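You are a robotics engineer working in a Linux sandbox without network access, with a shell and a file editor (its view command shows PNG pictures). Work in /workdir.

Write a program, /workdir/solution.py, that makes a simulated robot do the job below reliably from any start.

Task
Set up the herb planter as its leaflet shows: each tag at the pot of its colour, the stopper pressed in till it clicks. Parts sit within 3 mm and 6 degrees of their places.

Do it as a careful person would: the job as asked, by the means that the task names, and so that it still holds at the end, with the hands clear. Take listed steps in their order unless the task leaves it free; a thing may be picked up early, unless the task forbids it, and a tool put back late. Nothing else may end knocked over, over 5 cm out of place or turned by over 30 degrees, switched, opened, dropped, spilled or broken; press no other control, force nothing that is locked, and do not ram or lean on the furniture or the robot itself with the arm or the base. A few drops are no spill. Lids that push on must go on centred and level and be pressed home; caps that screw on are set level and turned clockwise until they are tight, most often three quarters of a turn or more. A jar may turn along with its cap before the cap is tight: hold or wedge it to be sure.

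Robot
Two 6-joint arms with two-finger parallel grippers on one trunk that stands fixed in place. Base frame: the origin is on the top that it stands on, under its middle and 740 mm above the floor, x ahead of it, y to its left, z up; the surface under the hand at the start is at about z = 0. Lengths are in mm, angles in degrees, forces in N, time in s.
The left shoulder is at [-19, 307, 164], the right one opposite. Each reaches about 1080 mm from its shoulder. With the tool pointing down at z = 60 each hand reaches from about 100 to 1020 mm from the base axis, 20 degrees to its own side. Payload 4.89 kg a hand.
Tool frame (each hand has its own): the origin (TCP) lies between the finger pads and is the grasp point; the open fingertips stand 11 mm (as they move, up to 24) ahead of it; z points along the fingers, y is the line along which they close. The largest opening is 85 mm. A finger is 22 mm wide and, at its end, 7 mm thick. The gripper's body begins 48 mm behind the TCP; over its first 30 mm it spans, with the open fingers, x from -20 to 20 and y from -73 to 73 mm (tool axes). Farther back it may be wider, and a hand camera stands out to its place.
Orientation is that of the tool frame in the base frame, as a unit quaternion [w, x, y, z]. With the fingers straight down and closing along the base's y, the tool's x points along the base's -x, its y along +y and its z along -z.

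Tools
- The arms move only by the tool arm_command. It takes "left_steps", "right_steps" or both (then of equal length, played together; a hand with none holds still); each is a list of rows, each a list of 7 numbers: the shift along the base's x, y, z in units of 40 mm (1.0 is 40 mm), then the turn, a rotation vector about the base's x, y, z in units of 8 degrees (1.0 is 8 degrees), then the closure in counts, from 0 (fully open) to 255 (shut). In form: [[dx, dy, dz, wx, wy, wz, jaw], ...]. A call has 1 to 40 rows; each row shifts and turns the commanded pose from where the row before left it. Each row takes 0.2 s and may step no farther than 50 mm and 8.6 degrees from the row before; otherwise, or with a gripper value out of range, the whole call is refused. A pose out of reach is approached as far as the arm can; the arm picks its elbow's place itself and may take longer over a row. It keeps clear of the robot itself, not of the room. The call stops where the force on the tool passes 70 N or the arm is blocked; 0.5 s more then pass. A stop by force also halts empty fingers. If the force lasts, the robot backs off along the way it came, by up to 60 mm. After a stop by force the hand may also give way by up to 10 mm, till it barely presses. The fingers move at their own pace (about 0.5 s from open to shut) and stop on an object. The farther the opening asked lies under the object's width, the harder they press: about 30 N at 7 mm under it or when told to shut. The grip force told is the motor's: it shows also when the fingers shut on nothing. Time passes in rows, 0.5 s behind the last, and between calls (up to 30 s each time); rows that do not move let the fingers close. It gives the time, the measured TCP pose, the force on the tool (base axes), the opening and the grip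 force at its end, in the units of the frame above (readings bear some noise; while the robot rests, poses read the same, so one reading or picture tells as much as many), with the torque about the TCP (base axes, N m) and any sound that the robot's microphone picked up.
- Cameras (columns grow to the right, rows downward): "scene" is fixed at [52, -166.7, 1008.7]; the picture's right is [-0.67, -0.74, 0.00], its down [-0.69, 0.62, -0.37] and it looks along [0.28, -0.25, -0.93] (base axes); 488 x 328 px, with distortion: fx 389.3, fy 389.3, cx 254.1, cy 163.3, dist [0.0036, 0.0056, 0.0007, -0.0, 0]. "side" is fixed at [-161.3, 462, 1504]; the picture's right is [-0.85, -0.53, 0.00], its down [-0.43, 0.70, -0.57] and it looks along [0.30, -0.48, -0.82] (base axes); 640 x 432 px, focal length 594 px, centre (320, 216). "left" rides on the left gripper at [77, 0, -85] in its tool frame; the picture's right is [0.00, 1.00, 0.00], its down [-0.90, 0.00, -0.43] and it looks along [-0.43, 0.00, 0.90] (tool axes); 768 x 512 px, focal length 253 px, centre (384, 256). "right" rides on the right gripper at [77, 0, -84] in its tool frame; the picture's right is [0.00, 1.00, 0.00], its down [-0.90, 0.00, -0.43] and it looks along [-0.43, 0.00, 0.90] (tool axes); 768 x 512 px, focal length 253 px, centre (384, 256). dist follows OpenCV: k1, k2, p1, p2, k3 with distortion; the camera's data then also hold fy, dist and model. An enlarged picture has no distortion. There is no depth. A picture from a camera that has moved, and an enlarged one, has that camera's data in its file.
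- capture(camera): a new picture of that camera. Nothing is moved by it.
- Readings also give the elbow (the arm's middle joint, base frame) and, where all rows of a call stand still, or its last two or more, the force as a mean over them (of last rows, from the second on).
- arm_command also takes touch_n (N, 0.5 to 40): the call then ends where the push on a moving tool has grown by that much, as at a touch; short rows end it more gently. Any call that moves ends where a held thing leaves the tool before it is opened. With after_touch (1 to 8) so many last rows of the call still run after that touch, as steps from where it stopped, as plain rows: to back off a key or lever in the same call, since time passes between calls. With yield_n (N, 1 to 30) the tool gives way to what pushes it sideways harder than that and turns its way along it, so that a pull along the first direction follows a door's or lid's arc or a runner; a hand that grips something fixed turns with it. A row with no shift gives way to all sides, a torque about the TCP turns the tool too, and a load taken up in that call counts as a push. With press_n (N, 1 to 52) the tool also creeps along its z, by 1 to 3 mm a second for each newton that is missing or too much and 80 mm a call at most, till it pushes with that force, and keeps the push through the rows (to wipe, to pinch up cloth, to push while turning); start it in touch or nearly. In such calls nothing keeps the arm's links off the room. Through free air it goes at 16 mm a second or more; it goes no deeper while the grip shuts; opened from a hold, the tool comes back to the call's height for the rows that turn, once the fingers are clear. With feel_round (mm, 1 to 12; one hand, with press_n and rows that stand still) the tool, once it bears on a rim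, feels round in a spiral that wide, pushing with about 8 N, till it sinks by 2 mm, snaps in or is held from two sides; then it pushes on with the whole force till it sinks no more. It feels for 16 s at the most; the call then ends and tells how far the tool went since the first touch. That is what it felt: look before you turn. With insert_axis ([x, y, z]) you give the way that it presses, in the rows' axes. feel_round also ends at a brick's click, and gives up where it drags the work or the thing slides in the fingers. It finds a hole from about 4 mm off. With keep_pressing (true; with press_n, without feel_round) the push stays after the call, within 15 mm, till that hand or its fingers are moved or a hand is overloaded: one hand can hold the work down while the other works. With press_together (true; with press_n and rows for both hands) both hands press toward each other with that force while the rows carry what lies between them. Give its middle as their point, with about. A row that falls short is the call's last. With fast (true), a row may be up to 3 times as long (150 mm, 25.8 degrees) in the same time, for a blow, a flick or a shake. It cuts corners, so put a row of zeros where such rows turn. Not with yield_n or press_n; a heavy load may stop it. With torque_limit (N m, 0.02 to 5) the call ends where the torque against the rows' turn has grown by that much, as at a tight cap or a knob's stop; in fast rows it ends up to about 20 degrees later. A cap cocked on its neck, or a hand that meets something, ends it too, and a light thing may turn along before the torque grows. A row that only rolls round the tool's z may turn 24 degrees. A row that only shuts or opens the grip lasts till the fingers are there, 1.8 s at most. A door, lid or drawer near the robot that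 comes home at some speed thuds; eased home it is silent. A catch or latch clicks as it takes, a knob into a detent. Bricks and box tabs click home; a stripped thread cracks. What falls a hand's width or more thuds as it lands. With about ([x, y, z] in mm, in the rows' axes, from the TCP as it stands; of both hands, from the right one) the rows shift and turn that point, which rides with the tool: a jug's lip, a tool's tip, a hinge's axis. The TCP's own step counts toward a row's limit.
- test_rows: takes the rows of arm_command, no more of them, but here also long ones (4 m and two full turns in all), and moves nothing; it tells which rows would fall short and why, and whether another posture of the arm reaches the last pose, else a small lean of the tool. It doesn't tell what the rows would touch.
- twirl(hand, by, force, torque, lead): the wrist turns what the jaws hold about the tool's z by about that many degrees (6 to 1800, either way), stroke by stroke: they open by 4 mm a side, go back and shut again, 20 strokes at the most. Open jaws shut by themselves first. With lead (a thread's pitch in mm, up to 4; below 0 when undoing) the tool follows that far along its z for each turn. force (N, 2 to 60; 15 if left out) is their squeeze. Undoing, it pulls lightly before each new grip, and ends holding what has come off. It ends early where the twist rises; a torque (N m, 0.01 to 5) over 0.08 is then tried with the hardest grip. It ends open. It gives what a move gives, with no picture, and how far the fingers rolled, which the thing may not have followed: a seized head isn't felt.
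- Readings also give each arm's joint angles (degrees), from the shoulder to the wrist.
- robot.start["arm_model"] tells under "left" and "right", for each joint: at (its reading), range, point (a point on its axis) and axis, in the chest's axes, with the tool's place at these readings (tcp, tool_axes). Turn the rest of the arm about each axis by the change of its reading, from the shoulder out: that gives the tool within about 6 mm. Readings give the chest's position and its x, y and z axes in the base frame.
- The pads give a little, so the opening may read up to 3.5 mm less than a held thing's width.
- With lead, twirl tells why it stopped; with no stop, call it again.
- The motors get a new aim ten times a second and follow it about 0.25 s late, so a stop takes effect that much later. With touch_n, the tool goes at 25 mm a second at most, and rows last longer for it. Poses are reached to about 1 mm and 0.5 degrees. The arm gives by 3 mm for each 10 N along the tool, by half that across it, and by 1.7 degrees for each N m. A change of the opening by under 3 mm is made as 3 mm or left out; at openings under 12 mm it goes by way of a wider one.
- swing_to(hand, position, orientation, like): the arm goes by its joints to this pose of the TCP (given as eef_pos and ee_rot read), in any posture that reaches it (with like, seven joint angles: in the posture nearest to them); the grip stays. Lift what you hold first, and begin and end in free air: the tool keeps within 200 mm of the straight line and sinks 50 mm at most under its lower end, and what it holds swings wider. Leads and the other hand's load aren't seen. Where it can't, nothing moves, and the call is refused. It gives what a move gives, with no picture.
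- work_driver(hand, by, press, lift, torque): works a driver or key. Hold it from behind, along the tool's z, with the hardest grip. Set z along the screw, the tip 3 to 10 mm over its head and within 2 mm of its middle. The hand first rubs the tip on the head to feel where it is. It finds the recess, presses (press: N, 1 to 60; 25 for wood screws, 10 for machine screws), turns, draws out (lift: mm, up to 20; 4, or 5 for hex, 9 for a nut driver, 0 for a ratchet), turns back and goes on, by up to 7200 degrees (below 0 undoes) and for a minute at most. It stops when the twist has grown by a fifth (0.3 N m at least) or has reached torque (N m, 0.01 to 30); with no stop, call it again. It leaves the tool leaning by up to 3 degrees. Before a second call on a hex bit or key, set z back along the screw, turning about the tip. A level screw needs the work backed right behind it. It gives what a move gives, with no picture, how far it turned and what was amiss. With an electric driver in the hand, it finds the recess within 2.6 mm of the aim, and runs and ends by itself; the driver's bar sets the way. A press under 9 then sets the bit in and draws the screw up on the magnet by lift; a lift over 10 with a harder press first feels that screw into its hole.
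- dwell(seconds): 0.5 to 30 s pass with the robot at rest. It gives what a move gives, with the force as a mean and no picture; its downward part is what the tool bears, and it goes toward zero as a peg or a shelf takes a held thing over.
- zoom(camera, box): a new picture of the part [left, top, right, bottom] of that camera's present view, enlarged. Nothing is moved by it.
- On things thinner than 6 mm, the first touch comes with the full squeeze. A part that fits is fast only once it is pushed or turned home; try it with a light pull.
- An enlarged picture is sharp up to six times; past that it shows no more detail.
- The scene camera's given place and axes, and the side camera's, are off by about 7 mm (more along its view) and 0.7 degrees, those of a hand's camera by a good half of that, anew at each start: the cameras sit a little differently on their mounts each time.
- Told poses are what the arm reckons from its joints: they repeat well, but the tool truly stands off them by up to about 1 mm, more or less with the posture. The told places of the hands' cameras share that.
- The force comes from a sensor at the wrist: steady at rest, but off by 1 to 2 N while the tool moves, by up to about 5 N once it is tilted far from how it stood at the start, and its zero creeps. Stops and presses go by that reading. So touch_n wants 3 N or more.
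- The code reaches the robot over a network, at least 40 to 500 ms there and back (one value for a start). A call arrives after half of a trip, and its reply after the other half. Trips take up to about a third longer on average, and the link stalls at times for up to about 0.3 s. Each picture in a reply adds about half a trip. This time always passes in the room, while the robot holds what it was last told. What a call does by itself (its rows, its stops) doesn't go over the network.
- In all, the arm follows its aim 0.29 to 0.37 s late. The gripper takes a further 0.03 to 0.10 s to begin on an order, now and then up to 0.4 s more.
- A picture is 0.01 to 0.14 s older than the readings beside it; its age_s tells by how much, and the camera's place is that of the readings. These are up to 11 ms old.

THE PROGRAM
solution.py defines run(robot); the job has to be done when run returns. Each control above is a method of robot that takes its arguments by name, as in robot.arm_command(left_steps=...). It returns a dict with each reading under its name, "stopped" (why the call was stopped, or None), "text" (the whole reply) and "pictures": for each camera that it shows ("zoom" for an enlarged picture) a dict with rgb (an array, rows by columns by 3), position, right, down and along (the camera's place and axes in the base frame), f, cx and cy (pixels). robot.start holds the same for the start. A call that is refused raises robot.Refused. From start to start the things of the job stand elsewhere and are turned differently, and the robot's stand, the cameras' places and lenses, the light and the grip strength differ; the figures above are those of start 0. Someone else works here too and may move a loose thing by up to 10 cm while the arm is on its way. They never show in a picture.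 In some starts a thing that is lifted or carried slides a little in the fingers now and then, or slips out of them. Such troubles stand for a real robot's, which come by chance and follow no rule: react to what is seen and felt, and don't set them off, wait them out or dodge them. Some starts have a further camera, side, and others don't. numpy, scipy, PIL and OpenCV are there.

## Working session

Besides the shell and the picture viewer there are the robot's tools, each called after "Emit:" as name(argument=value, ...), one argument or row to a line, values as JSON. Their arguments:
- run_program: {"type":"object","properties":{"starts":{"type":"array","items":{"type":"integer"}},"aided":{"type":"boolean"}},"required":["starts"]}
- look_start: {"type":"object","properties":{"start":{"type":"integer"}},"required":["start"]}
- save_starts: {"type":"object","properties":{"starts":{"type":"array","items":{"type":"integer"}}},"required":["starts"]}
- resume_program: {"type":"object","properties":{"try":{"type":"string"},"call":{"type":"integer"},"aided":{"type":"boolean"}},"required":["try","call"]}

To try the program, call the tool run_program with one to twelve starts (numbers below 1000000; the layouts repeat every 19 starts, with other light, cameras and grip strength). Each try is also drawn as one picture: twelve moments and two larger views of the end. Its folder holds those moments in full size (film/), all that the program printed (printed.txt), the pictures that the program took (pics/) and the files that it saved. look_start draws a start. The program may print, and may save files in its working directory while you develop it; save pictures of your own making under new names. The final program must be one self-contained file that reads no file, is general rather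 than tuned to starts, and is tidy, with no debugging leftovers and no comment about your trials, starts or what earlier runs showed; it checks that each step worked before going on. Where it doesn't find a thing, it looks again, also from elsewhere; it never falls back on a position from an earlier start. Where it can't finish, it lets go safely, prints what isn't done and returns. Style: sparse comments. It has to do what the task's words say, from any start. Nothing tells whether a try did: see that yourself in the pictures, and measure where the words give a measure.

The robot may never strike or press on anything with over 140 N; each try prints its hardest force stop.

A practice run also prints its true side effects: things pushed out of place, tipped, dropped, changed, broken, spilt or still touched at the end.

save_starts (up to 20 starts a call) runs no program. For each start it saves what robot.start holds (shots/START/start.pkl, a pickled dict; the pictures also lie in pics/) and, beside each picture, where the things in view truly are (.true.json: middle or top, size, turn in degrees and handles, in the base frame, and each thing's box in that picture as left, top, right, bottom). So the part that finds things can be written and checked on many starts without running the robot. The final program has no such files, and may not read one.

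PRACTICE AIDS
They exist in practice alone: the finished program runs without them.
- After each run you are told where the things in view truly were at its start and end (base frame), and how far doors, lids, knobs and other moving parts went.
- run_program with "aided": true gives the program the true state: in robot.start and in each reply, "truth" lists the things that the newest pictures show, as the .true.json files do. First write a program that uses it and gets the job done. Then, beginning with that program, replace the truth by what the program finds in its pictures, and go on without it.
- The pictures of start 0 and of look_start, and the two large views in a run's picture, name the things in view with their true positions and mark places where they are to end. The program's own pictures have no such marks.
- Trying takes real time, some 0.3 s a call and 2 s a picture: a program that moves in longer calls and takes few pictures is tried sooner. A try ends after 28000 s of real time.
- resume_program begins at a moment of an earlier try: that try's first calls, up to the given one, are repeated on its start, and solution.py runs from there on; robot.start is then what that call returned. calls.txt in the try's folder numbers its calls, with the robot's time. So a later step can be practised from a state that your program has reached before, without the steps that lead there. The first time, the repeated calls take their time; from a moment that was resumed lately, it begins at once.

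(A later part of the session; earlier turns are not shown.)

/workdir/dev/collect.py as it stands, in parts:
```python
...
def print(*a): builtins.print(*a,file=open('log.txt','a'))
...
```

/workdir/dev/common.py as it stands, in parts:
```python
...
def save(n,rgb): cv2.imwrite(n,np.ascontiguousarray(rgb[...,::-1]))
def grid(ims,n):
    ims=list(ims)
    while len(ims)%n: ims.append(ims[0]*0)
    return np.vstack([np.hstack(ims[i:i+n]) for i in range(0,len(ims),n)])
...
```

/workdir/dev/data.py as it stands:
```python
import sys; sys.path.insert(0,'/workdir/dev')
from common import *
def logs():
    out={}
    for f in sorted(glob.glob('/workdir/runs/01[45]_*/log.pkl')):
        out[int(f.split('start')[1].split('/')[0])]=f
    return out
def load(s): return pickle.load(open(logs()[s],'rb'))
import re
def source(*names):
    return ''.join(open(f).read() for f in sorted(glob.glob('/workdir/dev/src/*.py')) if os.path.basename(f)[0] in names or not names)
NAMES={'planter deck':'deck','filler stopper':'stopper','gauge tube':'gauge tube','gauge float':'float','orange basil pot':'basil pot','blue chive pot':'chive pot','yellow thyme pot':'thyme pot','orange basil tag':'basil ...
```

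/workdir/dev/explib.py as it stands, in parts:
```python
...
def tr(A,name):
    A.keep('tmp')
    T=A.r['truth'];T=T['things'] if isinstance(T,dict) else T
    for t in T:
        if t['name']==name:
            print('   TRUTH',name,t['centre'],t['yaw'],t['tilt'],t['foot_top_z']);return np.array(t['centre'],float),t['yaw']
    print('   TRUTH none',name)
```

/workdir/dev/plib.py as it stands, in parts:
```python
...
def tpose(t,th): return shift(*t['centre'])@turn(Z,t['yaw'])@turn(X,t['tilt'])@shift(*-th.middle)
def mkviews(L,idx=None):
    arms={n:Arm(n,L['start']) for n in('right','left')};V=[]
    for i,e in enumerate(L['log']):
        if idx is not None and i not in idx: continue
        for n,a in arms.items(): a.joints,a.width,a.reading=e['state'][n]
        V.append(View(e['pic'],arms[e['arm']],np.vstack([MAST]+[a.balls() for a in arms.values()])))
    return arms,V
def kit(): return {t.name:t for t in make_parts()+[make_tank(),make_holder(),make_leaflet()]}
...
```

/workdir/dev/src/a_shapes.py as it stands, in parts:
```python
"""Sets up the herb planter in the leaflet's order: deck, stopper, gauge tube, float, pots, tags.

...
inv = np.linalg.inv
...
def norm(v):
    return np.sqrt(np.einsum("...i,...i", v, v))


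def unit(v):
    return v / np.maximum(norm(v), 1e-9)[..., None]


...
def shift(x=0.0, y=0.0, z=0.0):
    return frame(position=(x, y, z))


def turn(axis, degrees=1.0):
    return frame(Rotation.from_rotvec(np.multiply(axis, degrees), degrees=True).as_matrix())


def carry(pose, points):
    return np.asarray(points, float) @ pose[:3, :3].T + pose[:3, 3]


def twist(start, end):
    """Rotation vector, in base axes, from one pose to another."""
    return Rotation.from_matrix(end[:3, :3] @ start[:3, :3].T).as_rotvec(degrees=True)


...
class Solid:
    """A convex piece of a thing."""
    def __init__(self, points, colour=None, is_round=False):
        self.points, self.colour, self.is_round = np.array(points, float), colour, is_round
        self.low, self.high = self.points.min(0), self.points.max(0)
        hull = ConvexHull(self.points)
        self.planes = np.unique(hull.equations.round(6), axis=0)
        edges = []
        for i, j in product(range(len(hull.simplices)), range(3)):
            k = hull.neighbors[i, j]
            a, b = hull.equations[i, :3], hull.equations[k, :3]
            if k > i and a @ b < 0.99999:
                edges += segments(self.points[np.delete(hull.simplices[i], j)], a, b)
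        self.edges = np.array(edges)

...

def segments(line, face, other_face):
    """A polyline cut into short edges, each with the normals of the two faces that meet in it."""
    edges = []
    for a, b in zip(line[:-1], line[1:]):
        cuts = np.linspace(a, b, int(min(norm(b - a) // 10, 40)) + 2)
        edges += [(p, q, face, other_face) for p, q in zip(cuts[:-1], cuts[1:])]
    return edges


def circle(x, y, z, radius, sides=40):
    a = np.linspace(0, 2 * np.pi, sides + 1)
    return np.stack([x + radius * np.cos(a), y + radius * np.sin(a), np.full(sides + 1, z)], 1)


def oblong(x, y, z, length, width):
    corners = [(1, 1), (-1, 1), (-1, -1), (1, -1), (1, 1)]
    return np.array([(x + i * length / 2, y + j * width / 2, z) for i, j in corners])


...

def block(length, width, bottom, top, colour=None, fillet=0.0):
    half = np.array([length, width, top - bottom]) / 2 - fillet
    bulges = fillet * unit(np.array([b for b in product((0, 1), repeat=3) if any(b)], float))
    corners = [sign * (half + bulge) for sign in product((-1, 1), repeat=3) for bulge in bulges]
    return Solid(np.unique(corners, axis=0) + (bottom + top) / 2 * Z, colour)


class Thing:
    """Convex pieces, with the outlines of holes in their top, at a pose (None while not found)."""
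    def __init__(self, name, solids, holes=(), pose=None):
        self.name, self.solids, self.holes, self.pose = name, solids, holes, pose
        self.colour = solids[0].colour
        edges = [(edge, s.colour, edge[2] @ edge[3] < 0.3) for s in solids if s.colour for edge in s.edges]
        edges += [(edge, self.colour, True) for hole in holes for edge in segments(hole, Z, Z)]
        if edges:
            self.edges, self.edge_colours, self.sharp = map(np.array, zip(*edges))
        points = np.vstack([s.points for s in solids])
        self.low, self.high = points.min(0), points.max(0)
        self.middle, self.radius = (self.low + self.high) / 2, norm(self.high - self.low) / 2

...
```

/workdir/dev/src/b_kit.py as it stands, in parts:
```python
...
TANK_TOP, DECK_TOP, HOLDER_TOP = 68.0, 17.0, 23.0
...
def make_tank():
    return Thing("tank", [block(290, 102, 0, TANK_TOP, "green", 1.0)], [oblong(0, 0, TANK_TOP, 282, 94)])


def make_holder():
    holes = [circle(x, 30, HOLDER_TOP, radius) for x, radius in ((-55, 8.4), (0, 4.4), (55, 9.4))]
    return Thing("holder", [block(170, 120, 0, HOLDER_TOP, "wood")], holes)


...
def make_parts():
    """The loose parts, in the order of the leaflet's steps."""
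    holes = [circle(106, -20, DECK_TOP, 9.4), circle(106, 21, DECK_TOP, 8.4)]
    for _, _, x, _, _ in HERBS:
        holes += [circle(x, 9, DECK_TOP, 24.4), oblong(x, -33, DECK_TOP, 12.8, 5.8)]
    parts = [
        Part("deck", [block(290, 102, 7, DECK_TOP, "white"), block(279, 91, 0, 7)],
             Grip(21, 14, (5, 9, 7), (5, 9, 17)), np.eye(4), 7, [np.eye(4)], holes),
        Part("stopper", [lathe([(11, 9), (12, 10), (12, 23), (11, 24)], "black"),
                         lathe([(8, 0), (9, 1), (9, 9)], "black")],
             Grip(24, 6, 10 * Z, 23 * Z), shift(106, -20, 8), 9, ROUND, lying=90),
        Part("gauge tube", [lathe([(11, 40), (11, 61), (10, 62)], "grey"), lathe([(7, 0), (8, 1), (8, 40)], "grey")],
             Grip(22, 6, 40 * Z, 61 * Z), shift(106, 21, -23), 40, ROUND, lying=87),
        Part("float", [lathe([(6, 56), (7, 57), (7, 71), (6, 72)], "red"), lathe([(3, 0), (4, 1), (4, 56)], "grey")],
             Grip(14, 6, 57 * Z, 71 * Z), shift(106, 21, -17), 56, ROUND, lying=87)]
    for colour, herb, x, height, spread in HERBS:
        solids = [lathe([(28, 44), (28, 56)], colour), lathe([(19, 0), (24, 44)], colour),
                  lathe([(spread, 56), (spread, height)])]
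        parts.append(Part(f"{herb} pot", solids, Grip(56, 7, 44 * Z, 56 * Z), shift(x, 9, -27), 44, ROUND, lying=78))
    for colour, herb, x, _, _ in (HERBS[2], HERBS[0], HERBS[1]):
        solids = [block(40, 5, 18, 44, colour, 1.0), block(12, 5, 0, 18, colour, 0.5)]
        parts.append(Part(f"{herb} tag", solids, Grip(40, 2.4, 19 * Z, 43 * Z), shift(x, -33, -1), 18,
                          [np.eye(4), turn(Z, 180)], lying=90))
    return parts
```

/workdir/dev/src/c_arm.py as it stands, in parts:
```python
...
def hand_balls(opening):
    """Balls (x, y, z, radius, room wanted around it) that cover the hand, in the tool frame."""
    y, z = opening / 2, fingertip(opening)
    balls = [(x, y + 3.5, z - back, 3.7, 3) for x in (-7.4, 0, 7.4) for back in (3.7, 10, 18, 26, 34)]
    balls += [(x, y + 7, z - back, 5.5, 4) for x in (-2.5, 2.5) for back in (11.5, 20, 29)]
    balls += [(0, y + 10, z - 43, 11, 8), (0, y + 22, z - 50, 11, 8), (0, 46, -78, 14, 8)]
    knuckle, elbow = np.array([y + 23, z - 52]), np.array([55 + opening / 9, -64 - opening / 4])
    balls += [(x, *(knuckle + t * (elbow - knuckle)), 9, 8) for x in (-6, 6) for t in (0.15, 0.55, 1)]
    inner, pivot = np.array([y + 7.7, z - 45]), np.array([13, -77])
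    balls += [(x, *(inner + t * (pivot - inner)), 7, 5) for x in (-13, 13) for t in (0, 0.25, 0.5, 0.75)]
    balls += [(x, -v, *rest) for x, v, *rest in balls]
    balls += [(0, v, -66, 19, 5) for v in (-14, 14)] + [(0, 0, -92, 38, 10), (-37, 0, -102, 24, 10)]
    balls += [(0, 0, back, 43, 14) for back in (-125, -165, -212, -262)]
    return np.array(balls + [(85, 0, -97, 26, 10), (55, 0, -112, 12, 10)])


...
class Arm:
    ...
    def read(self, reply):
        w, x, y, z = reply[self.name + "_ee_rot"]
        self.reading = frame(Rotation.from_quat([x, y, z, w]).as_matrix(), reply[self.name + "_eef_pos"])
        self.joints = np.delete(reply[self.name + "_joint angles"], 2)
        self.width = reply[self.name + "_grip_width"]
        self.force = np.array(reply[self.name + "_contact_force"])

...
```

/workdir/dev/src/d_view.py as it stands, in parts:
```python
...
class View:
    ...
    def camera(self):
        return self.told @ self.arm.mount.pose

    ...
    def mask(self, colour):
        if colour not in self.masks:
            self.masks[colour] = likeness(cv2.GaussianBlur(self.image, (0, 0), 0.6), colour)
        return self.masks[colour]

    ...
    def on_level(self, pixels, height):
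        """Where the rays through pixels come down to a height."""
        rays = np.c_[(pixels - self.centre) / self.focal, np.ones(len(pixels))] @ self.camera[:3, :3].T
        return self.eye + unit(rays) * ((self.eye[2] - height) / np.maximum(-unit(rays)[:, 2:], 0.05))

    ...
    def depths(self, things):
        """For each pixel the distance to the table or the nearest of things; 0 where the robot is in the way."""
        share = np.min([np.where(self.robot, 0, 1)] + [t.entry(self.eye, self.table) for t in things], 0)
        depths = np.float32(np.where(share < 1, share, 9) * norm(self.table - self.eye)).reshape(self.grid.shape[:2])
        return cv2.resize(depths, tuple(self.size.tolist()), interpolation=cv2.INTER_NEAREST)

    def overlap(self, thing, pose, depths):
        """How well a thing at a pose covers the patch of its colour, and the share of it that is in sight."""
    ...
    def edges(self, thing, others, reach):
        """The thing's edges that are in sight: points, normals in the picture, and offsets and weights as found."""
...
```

View /tmp/a.png

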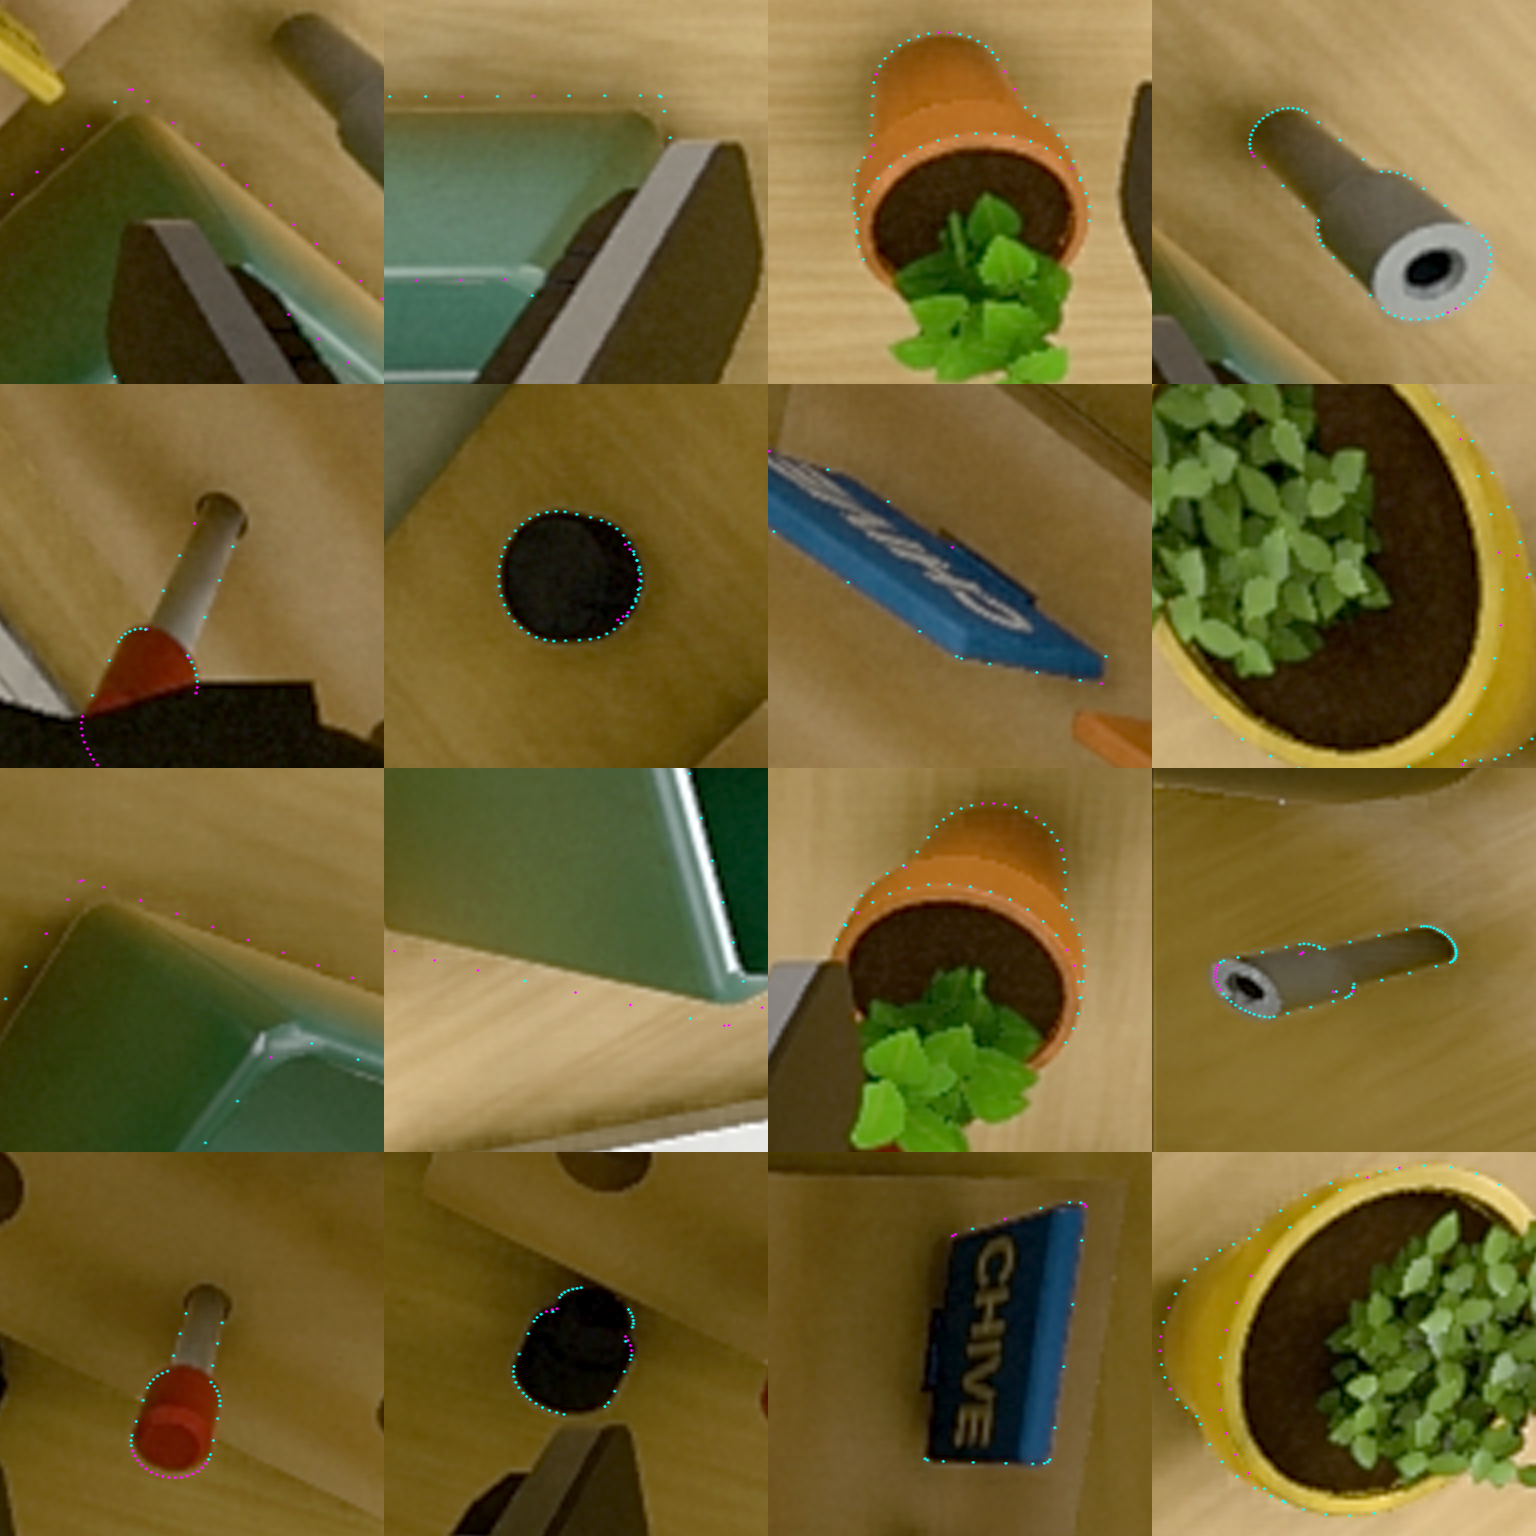

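```bash
cd /workdir; python - <<'E'
p='/workdir/dev/src/a_shapes.py';s=open(p).read()
s=s.replace("edges += segments(self.points[np.delete(hull.simplices[i], j)], a, b)","edges += segments(self.points[np.delete(hull.simplices[i], j)], a, b, max(self.high - self.low) / 30 + 1.5)")
s=s.replace('def segments(line, face, other_face):','def segments(line, face, other_face, length):').replace("int(min(norm(b - a) // 10, 40)) + 2","int(norm(b - a) // length) + 2")
s=s.replace("segments(hole, Z, Z)","segments(hole, Z, Z, np.ptp(hole) / 60 + 3)".replace("np.ptp(hole)","np.ptp(hole, axis=0).max()"))
s=s.replace('''def block(length, width, bottom, top, colour=None, fillet=0.0):
    half = np.array([length, width, top - bottom]) / 2 - fillet
    bulges = fillet * unit(np.array([b for b in product((0, 1), repeat=3) if any(b)], float))
    corners = [sign * (half + bulge) for sign in product((-1, 1), repeat=3) for bulge in bulges]
    return Solid(np.unique(corners, axis=0) + (bottom + top) / 2 * Z, colour)
''','''def block(length, width, bottom, top, colour=None, bevel=0.0):
    half = np.array([length, width, top - bottom]) / 2
    corners = [sign * (half - bevel * (1 - axis)) for sign in product((-1, 1), repeat=3) for axis in (X, Y, Z)]
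    return Solid(np.unique(corners, axis=0) + (bottom + top) / 2 * Z, colour)
''')
s=s.replace('''def oblong(x, y, z, length, width):
    corners = [(1, 1), (-1, 1), (-1, -1), (1, -1), (1, 1)]
    return np.array([(x + i * length / 2, y + j * width / 2, z) for i, j in corners])
''','''def oblong(x, y, z, length, width, radius=0.0):
    corners = [(1, 1), (-1, 1), (-1, -1), (1, -1)]
    arcs = [circle(x + i * (length / 2 - radius), y + j * (width / 2 - radius), z, radius, 12)[3 * k:3 * k + (4 if radius else 1)]
            for k, (i, j) in enumerate(corners)]
    return np.vstack(arcs + [arcs[0][:1]])
''')
open(p,'w').write(s)
p='/workdir/dev/src/b_kit.py';s=open(p).read()
s=s.replace('''    return Thing("tank", [block(290, 102, 0, TANK_TOP, "green", 1.0)], [oblong(0, 0, TANK_TOP, 282, 94)])''',
'''    rings = [oblong(0, 0, z, 290 - 2 * inset, 102 - 2 * inset, 6 - inset)[:-1] for inset, z in ((4, 0.8), (0.2, 5), (0, 67), (1, TANK_TOP))]
    return Thing("tank", [Solid(np.vstack(rings), "green")], [oblong(0, 0, 67.5, 282, 94, 2)])''')
s=s.replace('[(28, 44), (28, 56)]','[(27, 44), (27.7, 45), (27.7, 55), (27, 56)]').replace('(7, 71), (6, 72)]','(7, 70), (5, 72)]').replace('colour, 1.0), block(12, 5, 0, 18, colour, 0.5)','colour, 0.7), block(12, 5, 0, 18, colour, 0.4)')
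open(p,'w').write(s)
p='/workdir/dev/src/c_arm.py';s=open(p).read()
s=s.replace("    balls += [(x, -v, *rest) for x, v, *rest in balls]","    balls += [(x, 8, -57, 9.5, 5) for x in (-13, 13)]\n    balls += [(x, -v, *rest) for x, v, *rest in balls]")
open(p,'w').write(s)
E
cat > dev/dims.py <<'E'
exec(open('/workdir/dev/plib.py').read())
from multiprocessing import Pool
np.set_printoptions(suppress=True,precision=2,linewidth=150)
REST=((20,20,.05,.05,.05,20),np.eye(3))
def one(s):
    L=load(s);arms,V=mkviews(L)
    K=kit();T=L['log'][-1]['truth']
    K={n:t for n,t in K.items() if n in T}
    for n,t in K.items():
        t.pose=tpose(T[n],t)
        if abs(T[n]['tilt'])<5: t.pose[2,3]=T[n]['foot_top_z'][0]
    free={t:REST for t in K.values() if t.name not in('leaflet',) and T[t.name]['tilt']<5}
    free.update({a.mount:((4,4,4,.5,.5,.5),None) for a in arms.values()})
    th=list(K.values())
    r=fit(V,free,th,(10,6,3,2,2));out=[]
    for v in V:
        for t in free:
            if not isinstance(t,Thing): continue
            P,N,o,w=v.edges(t,[u for u in th if u is not t],3)
            if not len(P): continue
            local=carry(inv(v.camera),P)
            pull=np.c_[N,-(N*local[:,:2]).sum(1)/local[:,2]]*v.focal/local[:,2:]
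            g=pull@v.camera[:3,:3].T@t.pose[:3,:3]
            out.append((t.name,np.c_[carry(inv(t.pose),P),g,o,w[:,0]]))
    print(s,np.mean([t.centre-T[t.name]['centre'] for t in free if isinstance(t,Thing)],0),[np.r_[a.mount.pose[:3,3],twist(np.eye(4),a.mount.pose)] for a in arms.values()],flush=True)
    return out
R=sum(Pool(2).map(one,[20,21,23,24,25,26,27,29,30,33,35,36,37,38]),[])
def solve(A,b,w):
    x=np.zeros(A.shape[1])
    for _ in range(8):
        ww=w/(1+((b-A@x)/.5)**2);x=np.linalg.solve(A.T*ww@A+np.eye(len(x))*.5,A.T@(ww*b))
    return x,np.median(abs(b-A@x))
for n in ('stopper','gauge tube','float','basil pot','chive pot','thyme pot','tank','deck','holder','chive tag','basil tag','thyme tag'):
    D=np.vstack([d for m,d in R if m==n]);print(n)
    rnd=n not in('tank','deck','holder') and 'tag' not in n
    if rnd:
        r=norm(D[:,:2]);A=np.c_[(D[:,3:5]*D[:,:2]).sum(1)/r,D[:,5]]
        key=np.c_[np.round(r*2)/2,np.where(abs(D[:,2]-np.round(D[:,2]))<.01,np.round(D[:,2]),-1)]
        for k in np.unique(key,axis=0):
            m=(key==k).all(1)
            if m.sum()>150: x,e=solve(A[m],D[m,6],D[m,7]);print('   r,z',k,m.sum(),'dr,dz',x,round(e,2))
    else:
        h=kit()[n].high;side=np.where(h[0]-abs(D[:,0])<h[1]-abs(D[:,1]),0,1);I=np.arange(len(D))
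        A=np.c_[D[I,3+side]*np.sign(D[I,side]),D[:,5]]
        key=np.c_[side,np.round(abs(D[I,side]),1),np.round(D[:,2],1)]
        for k in np.unique(key,axis=0):
            m=(key==k).all(1)
            if m.sum()>(150 if 'tag' in n else 400): x,e=solve(A[m],D[m,6],D[m,7]);print('   side,w,z',k,m.sum(),'dw,dz',x,round(e,2))
        if n in('deck','holder'):
            for hole in kit()[n].holes:
                c=hole[:-1].mean(0);m=(abs(D[:,:2]-c[:2])<np.ptp(hole,axis=0)[:2]/2+.5).all(1)&(abs(D[:,2]-c[2])<.1)
                u=unit(D[m,:2]-c[:2]);A=np.c_[D[m,3:6],(D[m,3:5]*u).sum(1)]
                if m.sum(): print('   hole',c,m.sum(),'dx,dy,dz,dr',*solve(A,D[m,6],D[m,7]))
E
export OMP_NUM_THREADS=1; time python dev/dims.py
```

```text
23 [ 0.37  0.77 -0.05] [array([ 0.42, -0.82, -4.89,  0.12,  0.52,  0.32]), array([ 1.82,  2.59, -3.31,  0.11,  0.3 ,  0.2 ])]
20 [-0.99 -0.01 -0.05] [array([ 1.75,  3.53, -1.37,  0.23, -0.02, -0.09]), array([ 3.16,  1.82, -2.89,  0.04, -0.09, -0.03])]
24 [ 0.24  1.24 -0.05] [array([ 3.27,  1.71,  1.41,  0.14,  0.24, -0.5 ]), array([-4.88, -1.88, -2.06,  0.08,  0.  ,  0.07])]
21 [-0.05 -0.05 -0.05] [array([-1.28,  2.78, -6.86, -0.36, -0.17, -0.17]), array([ 3.94, -2.49, -2.72,  0.26, -0.18, -0.21])]
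25 [-0.53  0.07 -0.05] [array([ 0.42, -0.28,  0.61, -0.17, -0.47, -0.31]), array([ 0.07, -0.3 ,  7.16,  0.3 ,  0.02,  0.27])]
27 [ 0.57  0.41 -0.05] [array([ 0.53,  2.1 ,  0.68, -0.24, -0.13, -0.42]), array([-1.43, -0.15,  7.52, -0.07, -0.18,  0.17])]
26 [ 0.76  0.47 -0.06] [array([-3.82,  1.62, -1.64,  0.59, -0.24,  0.35]), array([-2.85,  1.92,  1.95,  0.07, -0.14,  0.33])]
29 [ 0.02 -0.77 -0.05] [array([-0.95,  1.96, -0.15,  0.02, -0.02, -0.24]), array([ 0.56, -1.16, -6.28, -0.11, -0.15,  0.18])]
30 [ 0.79  0.8  -0.06] [array([-0.47, -0.11, -0.56,  0.16, -0.02,  0.22]), array([ 0.81, -0.25,  3.62,  0.02,  0.01,  0.22])]
35 [ 0.41 -0.49 -0.05] [array([ 0.22,  1.59,  2.73, -0.09, -0.02,  0.56]), array([-5.53,  2.45, -3.31,  0.03,  0.  , -0.35])]
33 [ 0.15  0.66 -0.05] [array([-1.02,  0.73,  8.49, -0.26,  0.22,  0.07]), array([-0.49,  1.75,  0.3 , -0.11,  0.24, -0.  ])]
36 [-0.03  0.91 -0.06] [array([ 3.91, -0.73, -2.73,  0.1 , -0.09, -0.06]), array([ 6.18,  3.11, -5.38, -0.35, -0.26,  0.48])]
37 [-0.82 -1.03 -0.06] [array([-0.18,  3.52,  5.8 ,  0.38,  0.28,  0.08]), array([ 0.53,  0.82, -2.53,  0.1 ,  0.38,  0.26])]
38 [ 0.54  0.49 -0.05] [array([ 0.68,  4.15,  1.84,  0.1 , -0.18, -0.39]), array([ 0.53,  0.03, -8.09, -0.18,  0.17,  0.12])]
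stopper
   r,z [9. 1.] 849 dr,dz [0.58 1.93] 0.49
   r,z [9. 9.] 172 dr,dz [2.55 0.09] 0.51
   r,z [11. 24.] 337 dr,dz [-0.28 -0.1 ] 0.22
   r,z [12. -1.] 852 dr,dz [ 0.18 -0.  ] 0.24
   r,z [12. 10.] 938 dr,dz [ 0.21 -0.64] 0.31
   r,z [12. 23.] 1456 dr,dz [ 0.26 -0.69] 0.23
gauge tube
   r,z [7. 0.] 238 dr,dz [-0.01  0.32] 0.27
   r,z [ 8. -1.] 2490 dr,dz [-0.37  0.  ] 0.47
   r,z [8. 1.] 1805 dr,dz [-0.5  -0.27] 0.37
   r,z [ 8. 40.] 179 dr,dz [ 1.68 -0.21] 0.6
   r,z [10. 62.] 329 dr,dz [ 1.13 -0.39] 0.57
   r,z [11. -1.] 1953 dr,dz [-0.15 -0.  ] 0.32
   r,z [11. 40.] 1203 dr,dz [-0.23 -0.59] 0.36
   r,z [11. 61.] 1820 dr,dz [0.09 0.71] 0.25
float
   r,z [ 4. -1.] 2342 dr,dz [-0.04 -0.  ] 0.47
   r,z [ 4. 56.] 216 dr,dz [1.24 0.04] 0.71
   r,z [ 5. 72.] 400 dr,dz [ 0.03 -0.09] 0.25
   r,z [ 6.5 -1. ] 155 dr,dz [ 0.06 -0.31] 0.32
   r,z [ 7. -1.] 1479 dr,dz [-0.14  0.  ] 0.27
   r,z [ 7. 57.] 1351 dr,dz [-0.19 -0.83] 0.31
   r,z [ 7. 70.] 1717 dr,dz [-0.11 -0.02] 0.23
basil pot
   r,z [19.  0.] 1258 dr,dz [-0.37  0.73] 0.33
   r,z [20. -1.] 266 dr,dz [-0.21  0.02] 0.26
   r,z [21. -1.] 241 dr,dz [-0.15  0.02] 0.24
   r,z [22. -1.] 214 dr,dz [ 0. -0.] 0.29
   r,z [27.5 -1. ] 425 dr,dz [ 0.17 -0.35] 0.31
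   r,z [27.5 45. ] 2050 dr,dz [ 0.06 -1.48] 0.27
   r,z [27.5 50. ] 187 dr,dz [0.12 0.  ] 0.27
   r,z [27.5 55. ] 1064 dr,dz [0.24 0.42] 0.34
chive pot
   r,z [19. -1.] 177 dr,dz [-0.54  0.06] 0.3
   r,z [19. -0.] 1494 dr,dz [-0.9   0.48] 0.25
   r,z [19.5 -1. ] 174 dr,dz [-0.56  0.06] 0.29
   r,z [20. -1.] 341 dr,dz [-0.48  0.05] 0.23
   r,z [20.5 -1. ] 170 dr,dz [-0.4   0.05] 0.22
   r,z [21. -1.] 332 dr,dz [-0.27  0.03] 0.24
   r,z [21.5 22. ] 168 dr,dz [-0.16  0.02] 0.3
   r,z [22. -1.] 298 dr,dz [-0.01  0.  ] 0.41
   r,z [23. -1.] 188 dr,dz [ 1.03 -0.12] 0.69
   r,z [27. 56.] 155 dr,dz [ 0.63 -0.16] 0.42
   r,z [27.5 -1. ] 492 dr,dz [0.13 0.09] 0.23
   r,z [27.5 45. ] 2005 dr,dz [ 0.   -1.47] 0.19
   r,z [27.5 50. ] 198 dr,dz [0.11 0.  ] 0.2
   r,z [27.5 55. ] 1934 dr,dz [0.19 0.74] 0.29
thyme pot
   r,z [19. -1.] 167 dr,dz [-0.32  0.04] 0.43
   r,z [19.  0.] 1448 dr,dz [-0.13  1.32] 0.33
   r,z [19.5 -1. ] 165 dr,dz [-0.27  0.03] 0.34
   r,z [20. -1.] 319 dr,dz [-0.28  0.03] 0.37
   r,z [20.5 -1. ] 155 dr,dz [-0.22  0.02] 0.39
   r,z [21. -1.] 292 dr,dz [-0.26  0.03] 0.33
   r,z [22. -1.] 256 dr,dz [-0.07  0.01] 0.32
   r,z [23. -1.] 201 dr,dz [ 0.75 -0.08] 0.77
   r,z [27.5 -1. ] 556 dr,dz [ 0.1 -0.6] 0.36
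   r,z [27.5 45. ] 2360 dr,dz [ 0.03 -1.46] 0.32
   r,z [27.5 50. ] 216 dr,dz [ 0.09 -0.  ] 0.32
   r,z [27.5 55. ] 2079 dr,dz [0.08 0.91] 0.38
tank
   side,w,z [  0.  140.9  67.5] 405 dw,dz [0.19 0.25] 0.85
   side,w,z [  0.  141.   67.5] 2447 dw,dz [-0.15 -0.03] 0.67
   side,w,z [  0.  144.8   5. ] 915 dw,dz [-0.38  0.25] 0.69
   side,w,z [  0. 145.  67.] 693 dw,dz [-0.31 -0.36] 0.54
   side,w,z [ 1.  46.9 67.5] 405 dw,dz [0.19 0.23] 0.95
   side,w,z [ 1.  47.  67.5] 7372 dw,dz [-0.2  -0.29] 0.47
   side,w,z [ 1.  50.8  5. ] 2549 dw,dz [-0.48  1.07] 0.53
   side,w,z [ 1. 51. 67.] 2552 dw,dz [-0.89  0.68] 0.46
deck
   side,w,z [  0. 145.   7.] 802 dw,dz [-0.62 -0.41] 0.4
   side,w,z [  0. 145.  17.] 2059 dw,dz [ 0.01 -0.07] 0.15
   side,w,z [ 1.   0.6 17. ] 573 dw,dz [ 0.16 -0.04] 0.17
   side,w,z [ 1.   1.2 17. ] 576 dw,dz [-0.16 -0.03] 0.17
   side,w,z [ 1.   2.4 17. ] 568 dw,dz [ 0.39 -0.01] 0.18
   side,w,z [ 1.   2.9 17. ] 574 dw,dz [-0.16 -0.03] 0.17
   side,w,z [ 1.   4.3 17. ] 568 dw,dz [ 0.2  -0.01] 0.19
   side,w,z [ 1.   4.5 17. ] 574 dw,dz [-0.09 -0.02] 0.18
   side,w,z [ 1.   6.1 17. ] 1144 dw,dz [-0.11 -0.01] 0.18
   side,w,z [ 1.   7.5 17. ] 577 dw,dz [-0.09 -0.02] 0.17
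   side,w,z [ 1.  8. 17.] 568 dw,dz [ 0.56 -0.02] 0.16
   side,w,z [ 1.   8.9 17. ] 575 dw,dz [-0.09 -0.03] 0.16
   side,w,z [ 1. 10. 17.] 564 dw,dz [-0.59 -0.02] 0.17
   side,w,z [ 1.  10.1 17. ] 574 dw,dz [-0.13 -0.01] 0.16
   side,w,z [ 1.  11.2 17. ] 575 dw,dz [-0.06 -0.03] 0.15
   side,w,z [ 1.  11.9 17. ] 558 dw,dz [-0.78 -0.03] 0.17
   side,w,z [ 1.  12.2 17. ] 575 dw,dz [-0.12 -0.01] 0.14
   side,w,z [ 1.  13.1 17. ] 575 dw,dz [-0.09 -0.03] 0.15
   side,w,z [ 1.  13.7 17. ] 554 dw,dz [-0.27 -0.05] 0.18
   side,w,z [ 1.  13.8 17. ] 572 dw,dz [-0.08 -0.03] 0.15
   side,w,z [ 1.  14.4 17. ] 686 dw,dz [-0.1  -0.03] 0.14
   side,w,z [ 1.  14.9 17. ] 685 dw,dz [-0.06 -0.04] 0.14
   side,w,z [ 1.  15.2 17. ] 683 dw,dz [-0.11 -0.03] 0.14
   side,w,z [ 1.  15.3 17. ] 679 dw,dz [-0.08 -0.03] 0.16
   side,w,z [ 1.  15.6 17. ] 655 dw,dz [-0.12  0.  ] 0.18
   side,w,z [ 1.  17.4 17. ] 551 dw,dz [-0.19 -0.02] 0.16
   side,w,z [ 1.  19.2 17. ] 551 dw,dz [-0.19 -0.01] 0.18
   side,w,z [ 1.  20.9 17. ] 548 dw,dz [-0.19 -0.03] 0.17
   side,w,z [ 1.  22.5 17. ] 550 dw,dz [-0.1  -0.02] 0.17
   side,w,z [ 1.  24.1 17. ] 545 dw,dz [-0.15 -0.02] 0.16
   side,w,z [ 1.  25.5 17. ] 649 dw,dz [-0.13 -0.04] 0.17
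   side,w,z [ 1.  26.9 17. ] 650 dw,dz [-0.11 -0.03] 0.15
   side,w,z [ 1.  28.1 17. ] 859 dw,dz [-0.15 -0.  ] 0.18
   side,w,z [ 1.  28.7 17. ] 423 dw,dz [-0.18  0.05] 0.17
   side,w,z [ 1.  29.1 17. ] 426 dw,dz [-0.17  0.06] 0.16
   side,w,z [ 1.  29.2 17. ] 649 dw,dz [-0.08  0.  ] 0.16
   side,w,z [ 1.  29.3 17. ] 428 dw,dz [-0.17  0.07] 0.18
   side,w,z [ 1.  30.1 17. ] 1377 dw,dz [0.11 0.03] 0.16
   side,w,z [ 1.  30.2 17. ] 648 dw,dz [-0.12 -0.02] 0.15
   side,w,z [ 1.  31.1 17. ] 650 dw,dz [-0.09 -0.03] 0.15
   side,w,z [ 1.  31.6 17. ] 443 dw,dz [-0.    0.06] 0.17
   side,w,z [ 1.  31.8 17. ] 646 dw,dz [-0.08 -0.01] 0.16
   side,w,z [ 1.  32.4 17. ] 646 dw,dz [-0.1  -0.02] 0.16
   side,w,z [ 1.  32.9 17. ] 649 dw,dz [-0.06 -0.02] 0.16
   side,w,z [ 1.  33.2 17. ] 647 dw,dz [-0.09 -0.02] 0.16
   side,w,z [ 1.  33.3 17. ] 645 dw,dz [-0.07 -0.02] 0.17
   side,w,z [ 1.  35.9 17. ] 1389 dw,dz [-0.16 -0.02] 0.17
   side,w,z [ 1. 51.  7.] 2212 dw,dz [-0.26  0.01] 0.27
   side,w,z [ 1. 51. 17.] 5616 dw,dz [ 0.07 -0.04] 0.13
   hole [106. -20.  17.] 4353 dx,dy,dz,dr [-0.01  0.01  0.02 -0.15] 0.19733729654458962
   hole [106.  21.  17.] 4171 dx,dy,dz,dr [-0.   -0.02  0.05 -0.16] 0.19926531505477552
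   hole [-100.    9.   17.] 8812 dx,dy,dz,dr [ 0.02  0.01 -0.01 -0.08] 0.16286699968331433
   hole [-100.  -33.   17.] 1370 dx,dy,dz,dr [-0.02  0.03  0.01 -0.18] 0.16269106830216176
   hole [-30.   9.  17.] 8938 dx,dy,dz,dr [-0.   -0.01 -0.01 -0.09] 0.16638274616813586
   hole [-30. -33.  17.] 1379 dx,dy,dz,dr [ 0.    0.02  0.03 -0.13] 0.1622548683377699
   hole [40.  9. 17.] 8933 dx,dy,dz,dr [-0.02 -0.   -0.06 -0.08] 0.1548067295830177
   hole [ 40. -33.  17.] 1400 dx,dy,dz,dr [-0.05  0.02 -0.   -0.17] 0.16770223363248069
holder
   side,w,z [ 0.  62.1 23. ] 418 dw,dz [0.6  0.05] 0.22
   side,w,z [ 0. 85.  0.] 1198 dw,dz [0.18 0.34] 0.26
   side,w,z [ 0. 85. 23.] 3546 dw,dz [-0.02 -0.05] 0.18
   side,w,z [ 1.  37.1 23. ] 411 dw,dz [ 0.76 -0.08] 0.19
   side,w,z [ 1. 60.  0.] 2198 dw,dz [-0.23 -0.48] 0.44
   side,w,z [ 1. 60. 23.] 5388 dw,dz [ 0.03 -0.04] 0.15
   hole [-55.  30.  23.] 4660 dx,dy,dz,dr [-0.05  0.06  0.1   0.53] 0.19357270341908098
   hole [-0. 30. 23.] 24 dx,dy,dz,dr [-0.13 -0.27 -0.22  0.39] 0.23383799194285668
   hole [55. 30. 23.] 3829 dx,dy,dz,dr [-0.14  0.06 -0.05  0.59] 0.22409577127179753
chive tag
   side,w,z [ 0.  20.  43.3] 166 dw,dz [-0.12 -0.07] 0.26
   side,w,z [ 1.   2.5 18.7] 815 dw,dz [-0.23  0.06] 0.36
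   side,w,z [ 1.   2.5 33.7] 151 dw,dz [-0.24 -0.  ] 0.24
   side,w,z [ 1.   2.5 43.3] 1421 dw,dz [-0.04 -0.23] 0.2
basil tag
   side,w,z [ 0.  20.  43.3] 178 dw,dz [-0.17  0.04] 0.42
   side,w,z [ 1.   2.5 18.7] 878 dw,dz [-0.31 -0.13] 0.56
   side,w,z [ 1.   2.5 36.5] 151 dw,dz [-0.23 -0.  ] 0.3
   side,w,z [ 1.   2.5 39.2] 155 dw,dz [-0.18 -0.  ] 0.37
   side,w,z [ 1.   2.5 41.9] 153 dw,dz [-0.16 -0.  ] 0.33
   side,w,z [ 1.   2.5 43.3] 1550 dw,dz [-0.19 -0.  ] 0.27
thyme tag
   side,w,z [ 0.  20.  43.3] 170 dw,dz [-0.35  0.16] 0.29
   side,w,z [ 1.   2.5 18.7] 1014 dw,dz [-0.23  0.18] 0.52
   side,w,z [ 1.   2.5 20.1] 170 dw,dz [-0.28  0.  ] 0.32
   side,w,z [ 1.   2.5 22.8] 170 dw,dz [-0.34  0.  ] 0.33
   side,w,z [ 1.   2.5 25.5] 170 dw,dz [-0.34  0.  ] 0.3
   side,w,z [ 1.   2.5 28.3] 169 dw,dz [-0.26  0.  ] 0.35
   side,w,z [ 1.   2.5 31. ] 171 dw,dz [-0.23 -0.  ] 0.34
   side,w,z [ 1.   2.5 33.7] 170 dw,dz [-0.13 -0.  ] 0.33
   side,w,z [ 1.   2.5 36.5] 167 dw,dz [-0.16 -0.  ] 0.29
   side,w,z [ 1.   2.5 39.2] 168 dw,dz [-0.2  0. ] 0.31
   side,w,z [ 1.   2.5 41.9] 169 dw,dz [-0.27  0.  ] 0.25
   side,w,z [ 1.   2.5 43.3] 1625 dw,dz [-0.18  0.08] 0.19
real	1m5.101s
user	1m49.430s
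sys	0m2.833s
```

```bash
cd /workdir; python - <<'E'
p='/workdir/dev/src/b_kit.py';s=open(p).read()
for a,b in [('((4, 0.8), (0.2, 5), (0, 67), (1, TANK_TOP))','((4.5, 1), (0.5, 6), (0.4, 66.5), (1.5, TANK_TOP))'),
('((-55, 8.4), (0, 4.4), (55, 9.4))','((-55, 9), (0, 5), (55, 10))'),
('[(11, 9), (12, 10), (12, 23), (11, 24)]','[(12.2, 9.3), (12.2, 22.3), (10.7, 24)]'),('[(8, 0), (9, 1), (9, 9)]','[(7.5, 0), (9.3, 3), (9.3, 9.3)]'),
('[(11, 40), (11, 61), (10, 62)]','[(10.9, 39.7), (10.9, 62)]'),('[(7, 0), (8, 1), (8, 40)]','[(6.8, 0), (7.7, 1.2), (7.7, 39.7)]'),
('[(6, 56), (7, 57), (7, 70), (5, 72)]','[(6.9, 56.2), (6.9, 70), (5, 72)]'),('[(3, 0), (4, 1), (4, 56)]','[(3, 0), (3.9, 1), (3.9, 56.2)]'),
('[(27, 44), (27.7, 45), (27.7, 55), (27, 56)]','[(27.8, 43.6), (27.8, 55.7)]'),('[(19, 0), (24, 44)]','[(18.3, 0.3), (24, 43.6)]'),('(spread, 56)','(spread, 55.7)'),
('block(40, 5, 18, 44, colour, 0.7), block(12, 5, 0, 18, colour, 0.4)','block(39.8, 4.7, 18, 44, colour, 0.6), block(12, 4.7, 0, 18, colour, 0.4)'),
('9.4), circle(106, 21, DECK_TOP, 8.4)','9.3), circle(106, 21, DECK_TOP, 8.3)'),('24.4), oblong(x, -33, DECK_TOP, 12.8, 5.8)','24.3), oblong(x, -33, DECK_TOP, 12.6, 5.6)')]:
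    assert a in s,a; s=s.replace(a,b)
open(p,'w').write(s)
E
cat > dev/src/d_z_find.py <<'E'


# ---------------------------------------------------------------- finding

RESTING = ((20, 20, 0.2, 0.2, 0.2, 20), np.eye(3))


def rests(thing, supports):
    """The ways in which a thing may stand or lie: a pose over the origin, and what bears it (None for the table)."""
    if not isinstance(thing, Part):
        return [(np.eye(4), None)]
    holder, tank, deck = supports
    if thing is deck:
        return [(np.eye(4), None), (shift(z=TANK_TOP - 4), tank)]
    points = np.vstack([s.points for s in thing.solids if s.colour])
    leans = [0, thing.lying] + [180] * (thing.name in ("stopper", "gauge tube"))
    ways = [shift(z=-carry(turn(X, lean), points)[:, 2].min()) @ turn(X, lean) for lean in leans]
    levels = [(0, None), (HOLDER_TOP, holder)] + [(deck.pose[2, 3] + DECK_TOP, deck)] * (deck.pose is not None)
    found = [(shift(z=level) @ way, support) for way in ways for level, support in levels]
    return found + [(shift(z=max(HOLDER_TOP - thing.sink, 5)), holder)] * ("pot" not in thing.name)


def over(thing, point, margin=0.0):
    return (np.abs(carry(inv(thing.pose), point)[:2]) < thing.high[:2] + margin).all()


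def guesses(thing, view, depths, supports):
    """Poses that put the thing behind each patch of its colour."""
    marked = np.uint8((view.mask(thing.colour) > 0.5) & (depths > 1500 * 0 + 0))
    grain = np.ones((1 + 2 * int(thing.high[:2].min() / 20),) * 2, np.uint8)
    marked = cv2.morphologyEx(cv2.morphologyEx(marked, cv2.MORPH_OPEN, grain), cv2.MORPH_CLOSE, np.ones((3, 3), np.uint8))
    _, _, stats, middles = cv2.connectedComponentsWithStats(marked)
    anchor = thing.solids[0].points.mean(0)
    for area, pixel in zip(stats[1:, 4], middles[1:]):
        for rest, support in rests(thing, supports):
            spot = view.on_level(pixel[None], carry(rest, anchor)[2])[0]
            distance = norm(spot - view.eye)
            if not 0.04 < area * (distance / view.focal / thing.radius) ** 2 < 9 or distance > 900:
                continue
            if depths[int(pixel[1]), int(pixel[0])] < distance - 15:
                continue
            if support is None and any(t.pose is not None and t is not thing and over(t, spot, -5) for t in supports):
                continue
            if support is not None and support.pose is not None and not over(support, spot, 5):
                continue
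            is_round = thing.solids[0].is_round and abs(rest[2, 2]) > 0.9
            span = 1 if is_round else 180 if "tag" in thing.name and rest[2, 2] > 0.9 else 360
            yield [shift(*spot) @ turn(Z, a) @ shift(*-carry(rest, anchor)) @ rest for a in range(0, span, 20)]


def agreement(thing, pose, sights):
    """How well a pose agrees with the colours in views, given with their depths."""
    shares = np.array([view.overlap(thing, pose, depths) for view, depths in sights])
    return shares[:, 0] @ shares[:, 1] / (shares[:, 1].sum() + 0.2)


def settle(thing, pose, sights):
    """Slides and turns a pose while that makes it agree better."""
    best, stride = agreement(thing, pose, sights), thing.radius / 6
    while stride > thing.radius / 50 + 0.5:
        centre, angle = carry(pose, thing.middle), np.degrees(stride / thing.radius) * 1.5
        moves = [shift(*stride * way) for way in (X, -X, Y, -Y)]
        if not (thing.solids[0].is_round and abs(pose[2, 2]) > 0.9):
            moves += [shift(*centre) @ turn(Z, a) @ shift(*-centre) for a in (angle, -angle)]
        scores = [agreement(thing, move @ pose, sights) for move in moves]
        if max(scores) > best + 1e-3:
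            best, pose = max(scores), moves[np.argmax(scores)] @ pose
        else:
            stride /= 2
    return best, pose


def locate(thing, views, others, supports, allowed=lambda point: True):
    """Searches views for a thing; gives the pose that suits them best, and how well it does."""
    sights = [(view, view.depths(others)) for view in views]
    seeds = []
    for sight in sights:
        for poses in guesses(thing, *sight, supports):
            if allowed(carry(poses[0], thing.middle)):
                scores = [agreement(thing, pose, [sight]) for pose in poses]
                if max(scores) > 0.12:
                    pose = poses[np.argmax(scores)]
                    seeds.append((agreement(thing, pose, sights), pose))
    tried, results, before = [], [(0.0, None)], thing.pose
    for _, pose in sorted(seeds, key=lambda seed: -seed[0]):
        if len(tried) < 6 and all(np.abs(pose - p)[:3, 2:].max() > 0.5 and norm(pose[:3, 3] - p[:3, 3]) > thing.radius / 4 or np.abs(pose - p)[2, 2:].max() > 0.5 for p in tried):
            tried.append(pose)
            pose = settle(thing, pose, sights)[1]
            for flip in (0, 180)[:1 + (thing.name == "deck")]:
                thing.pose = pose @ turn(Z, flip)
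                edges = fit(views, {thing: RESTING}, others, (5, 3, 2))[thing]
                results.append((agreement(thing, thing.pose, sights) * (0.5 + 0.5 * edges), thing.pose))
    thing.pose = before
    return sorted(results, key=lambda result: -result[0])
E
cat > dev/tloc.py <<'E'
exec(open('/workdir/dev/plib.py').read())
from multiprocessing import Pool
np.set_printoptions(suppress=True,precision=1,linewidth=150)
def one(s):
    L=load(s);arms,V=mkviews(L,range(5))
    K=kit();T=L['log'][-1]['truth'];sup=(K['holder'],K['tank'],K['deck'])
    ty=T['tank']['centre'][1];tx=T['tank']['centre'][0]
    room=[Thing('wall',[block(3000,400,0,2000)],pose=shift(0,ty-640)),Thing('back',[block(400,3000,0,2000)],pose=shift(tx+505))]
    out=[];t00=time.time()
    for n in ('tank','deck','leaflet','basil pot','chive pot','thyme pot','chive tag','basil tag','thyme tag','float','holder','gauge tube','stopper'):
        t=K[n];t0=time.time()
        if n=='holder': t.pose=tpose(T[n],t);continue
        r=locate(t,V,room+[u for u in K.values() if u.pose is not None and u is not t],sup)
        t.pose=r[0][1]
        if t.pose is None or n not in T: out.append(f'{n}:NONE');continue
        e=norm(t.centre-T[n]['centre']);alt=max([a for a,p in r[1:] if p is not None and norm(carry(p,t.middle)-t.centre)>25]+[0])
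        ang=norm(twist(t.pose,tpose(T[n],t))) if n in('deck','leaflet') else 0
        out.append(f"{n.split()[0][:3]}{n.split()[-1][0]} {r[0][0]:.2f}/{alt:.2f}"+(f' E{e:.0f} A{ang:.0f}' if e>7 or ang>3 else '')+(f' t{time.time()-t0:.0f}' if time.time()-t0>4 else ''))
    print(s,round(time.time()-t00),'|'.join(out),flush=True)
Pool(2).map(one,[int(a) for a in sys.argv[1:]] or range(20,39))
E
export OMP_NUM_THREADS=1; time python dev/tloc.py 20 21 22 23
```

```text
21 19 tant 0.23/0.13 E97 A0|decd 0.57/0.34|leal 0.56/0.44 E1009 A85|basp 0.20/0.18 E26 A0|chip 0.17/0.16 E495 A0|thyp 0.19/0.17 E29 A0|chit 0.34/0.28 E379 A0|bast 0.37/0.30 E588 A0|thyt 0.38/0.27 E404 A0|flof 0.47/0.45 E1012 A0|gaut 0.44/0.37|stos 0.34/0.33
20 19 tant 0.21/0.16 E97 A0|decd 0.75/0.45|leal 0.44/0.40 E765 A171|basp 0.22/0.22 E9 A0|chip 0.21/0.18 E40 A0|thyp 0.62/0.11|chit 0.58/0.57 E483 A0|bast 0.48/0.00|thyt 0.55/0.43|flof 0.44/0.34|gaut 0.57/0.56|stos 0.60/0.00
23 21 tant 0.21/0.19 E97 A0|decd 0.62/0.42|leal 0.50/0.46 E32 A12|basp 0.23/0.20 E19 A0|chip 0.20/0.19 E30 A0|thyp 0.17/0.11 E21 A0|chit 0.49/0.47 E450 A0|bast 0.39/0.26 E18 A0|thyt 0.40/0.00 E18 A0|flof 0.43/0.43 E860 A0|gaut 0.53/0.45|stos 0.48/0.00
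22 22 tant 0.26/0.14 E95 A0|decd 0.67/0.43|leal 0.59/0.50 E1025 A86|basp 0.25/0.23 E19 A0|chip 0.26/0.26 E523 A0|thyp 0.18/0.15 E22 A0|chit 0.51/0.33 E426 A0|bast 0.53/0.29|thyt 0.37/0.26|flof 0.48/0.47 E981 A0|gaut 0.53/0.42|stos 0.59/0.00
real	0m42.624s
user	1m22.268s
sys	0m1.216s
```

```bash
cd /workdir; cat > /tmp/t.py <<'E'
exec(open('/workdir/dev/plib.py').read())
pal={'wood':(90,70,40),'grey':(130,130,190),'white':(255,255,255),'black':(200,0,200),'green':(0,200,90),'blue':(0,90,255),'yellow':(255,255,0),'orange':(255,130,0),'red':(255,0,0)}
ims=[]
for s,i in ((21,0),(22,0),(23,3),(25,0),(28,0),(32,2)):
    L=load(s);arms,V=mkviews(L,sorted({0,1,i}));v=V[-1] if i else V[0]
    im=np.zeros(v.image.shape,np.uint8)
    for c,k in pal.items(): im[v.mask(c)>.5]=k
    im[v.depths([])==0]//=3
    ims.append(im[:440])
save('/tmp/a.png',grid(ims,2))
E
python /tmp/t.py
```

```text
(no output)
```

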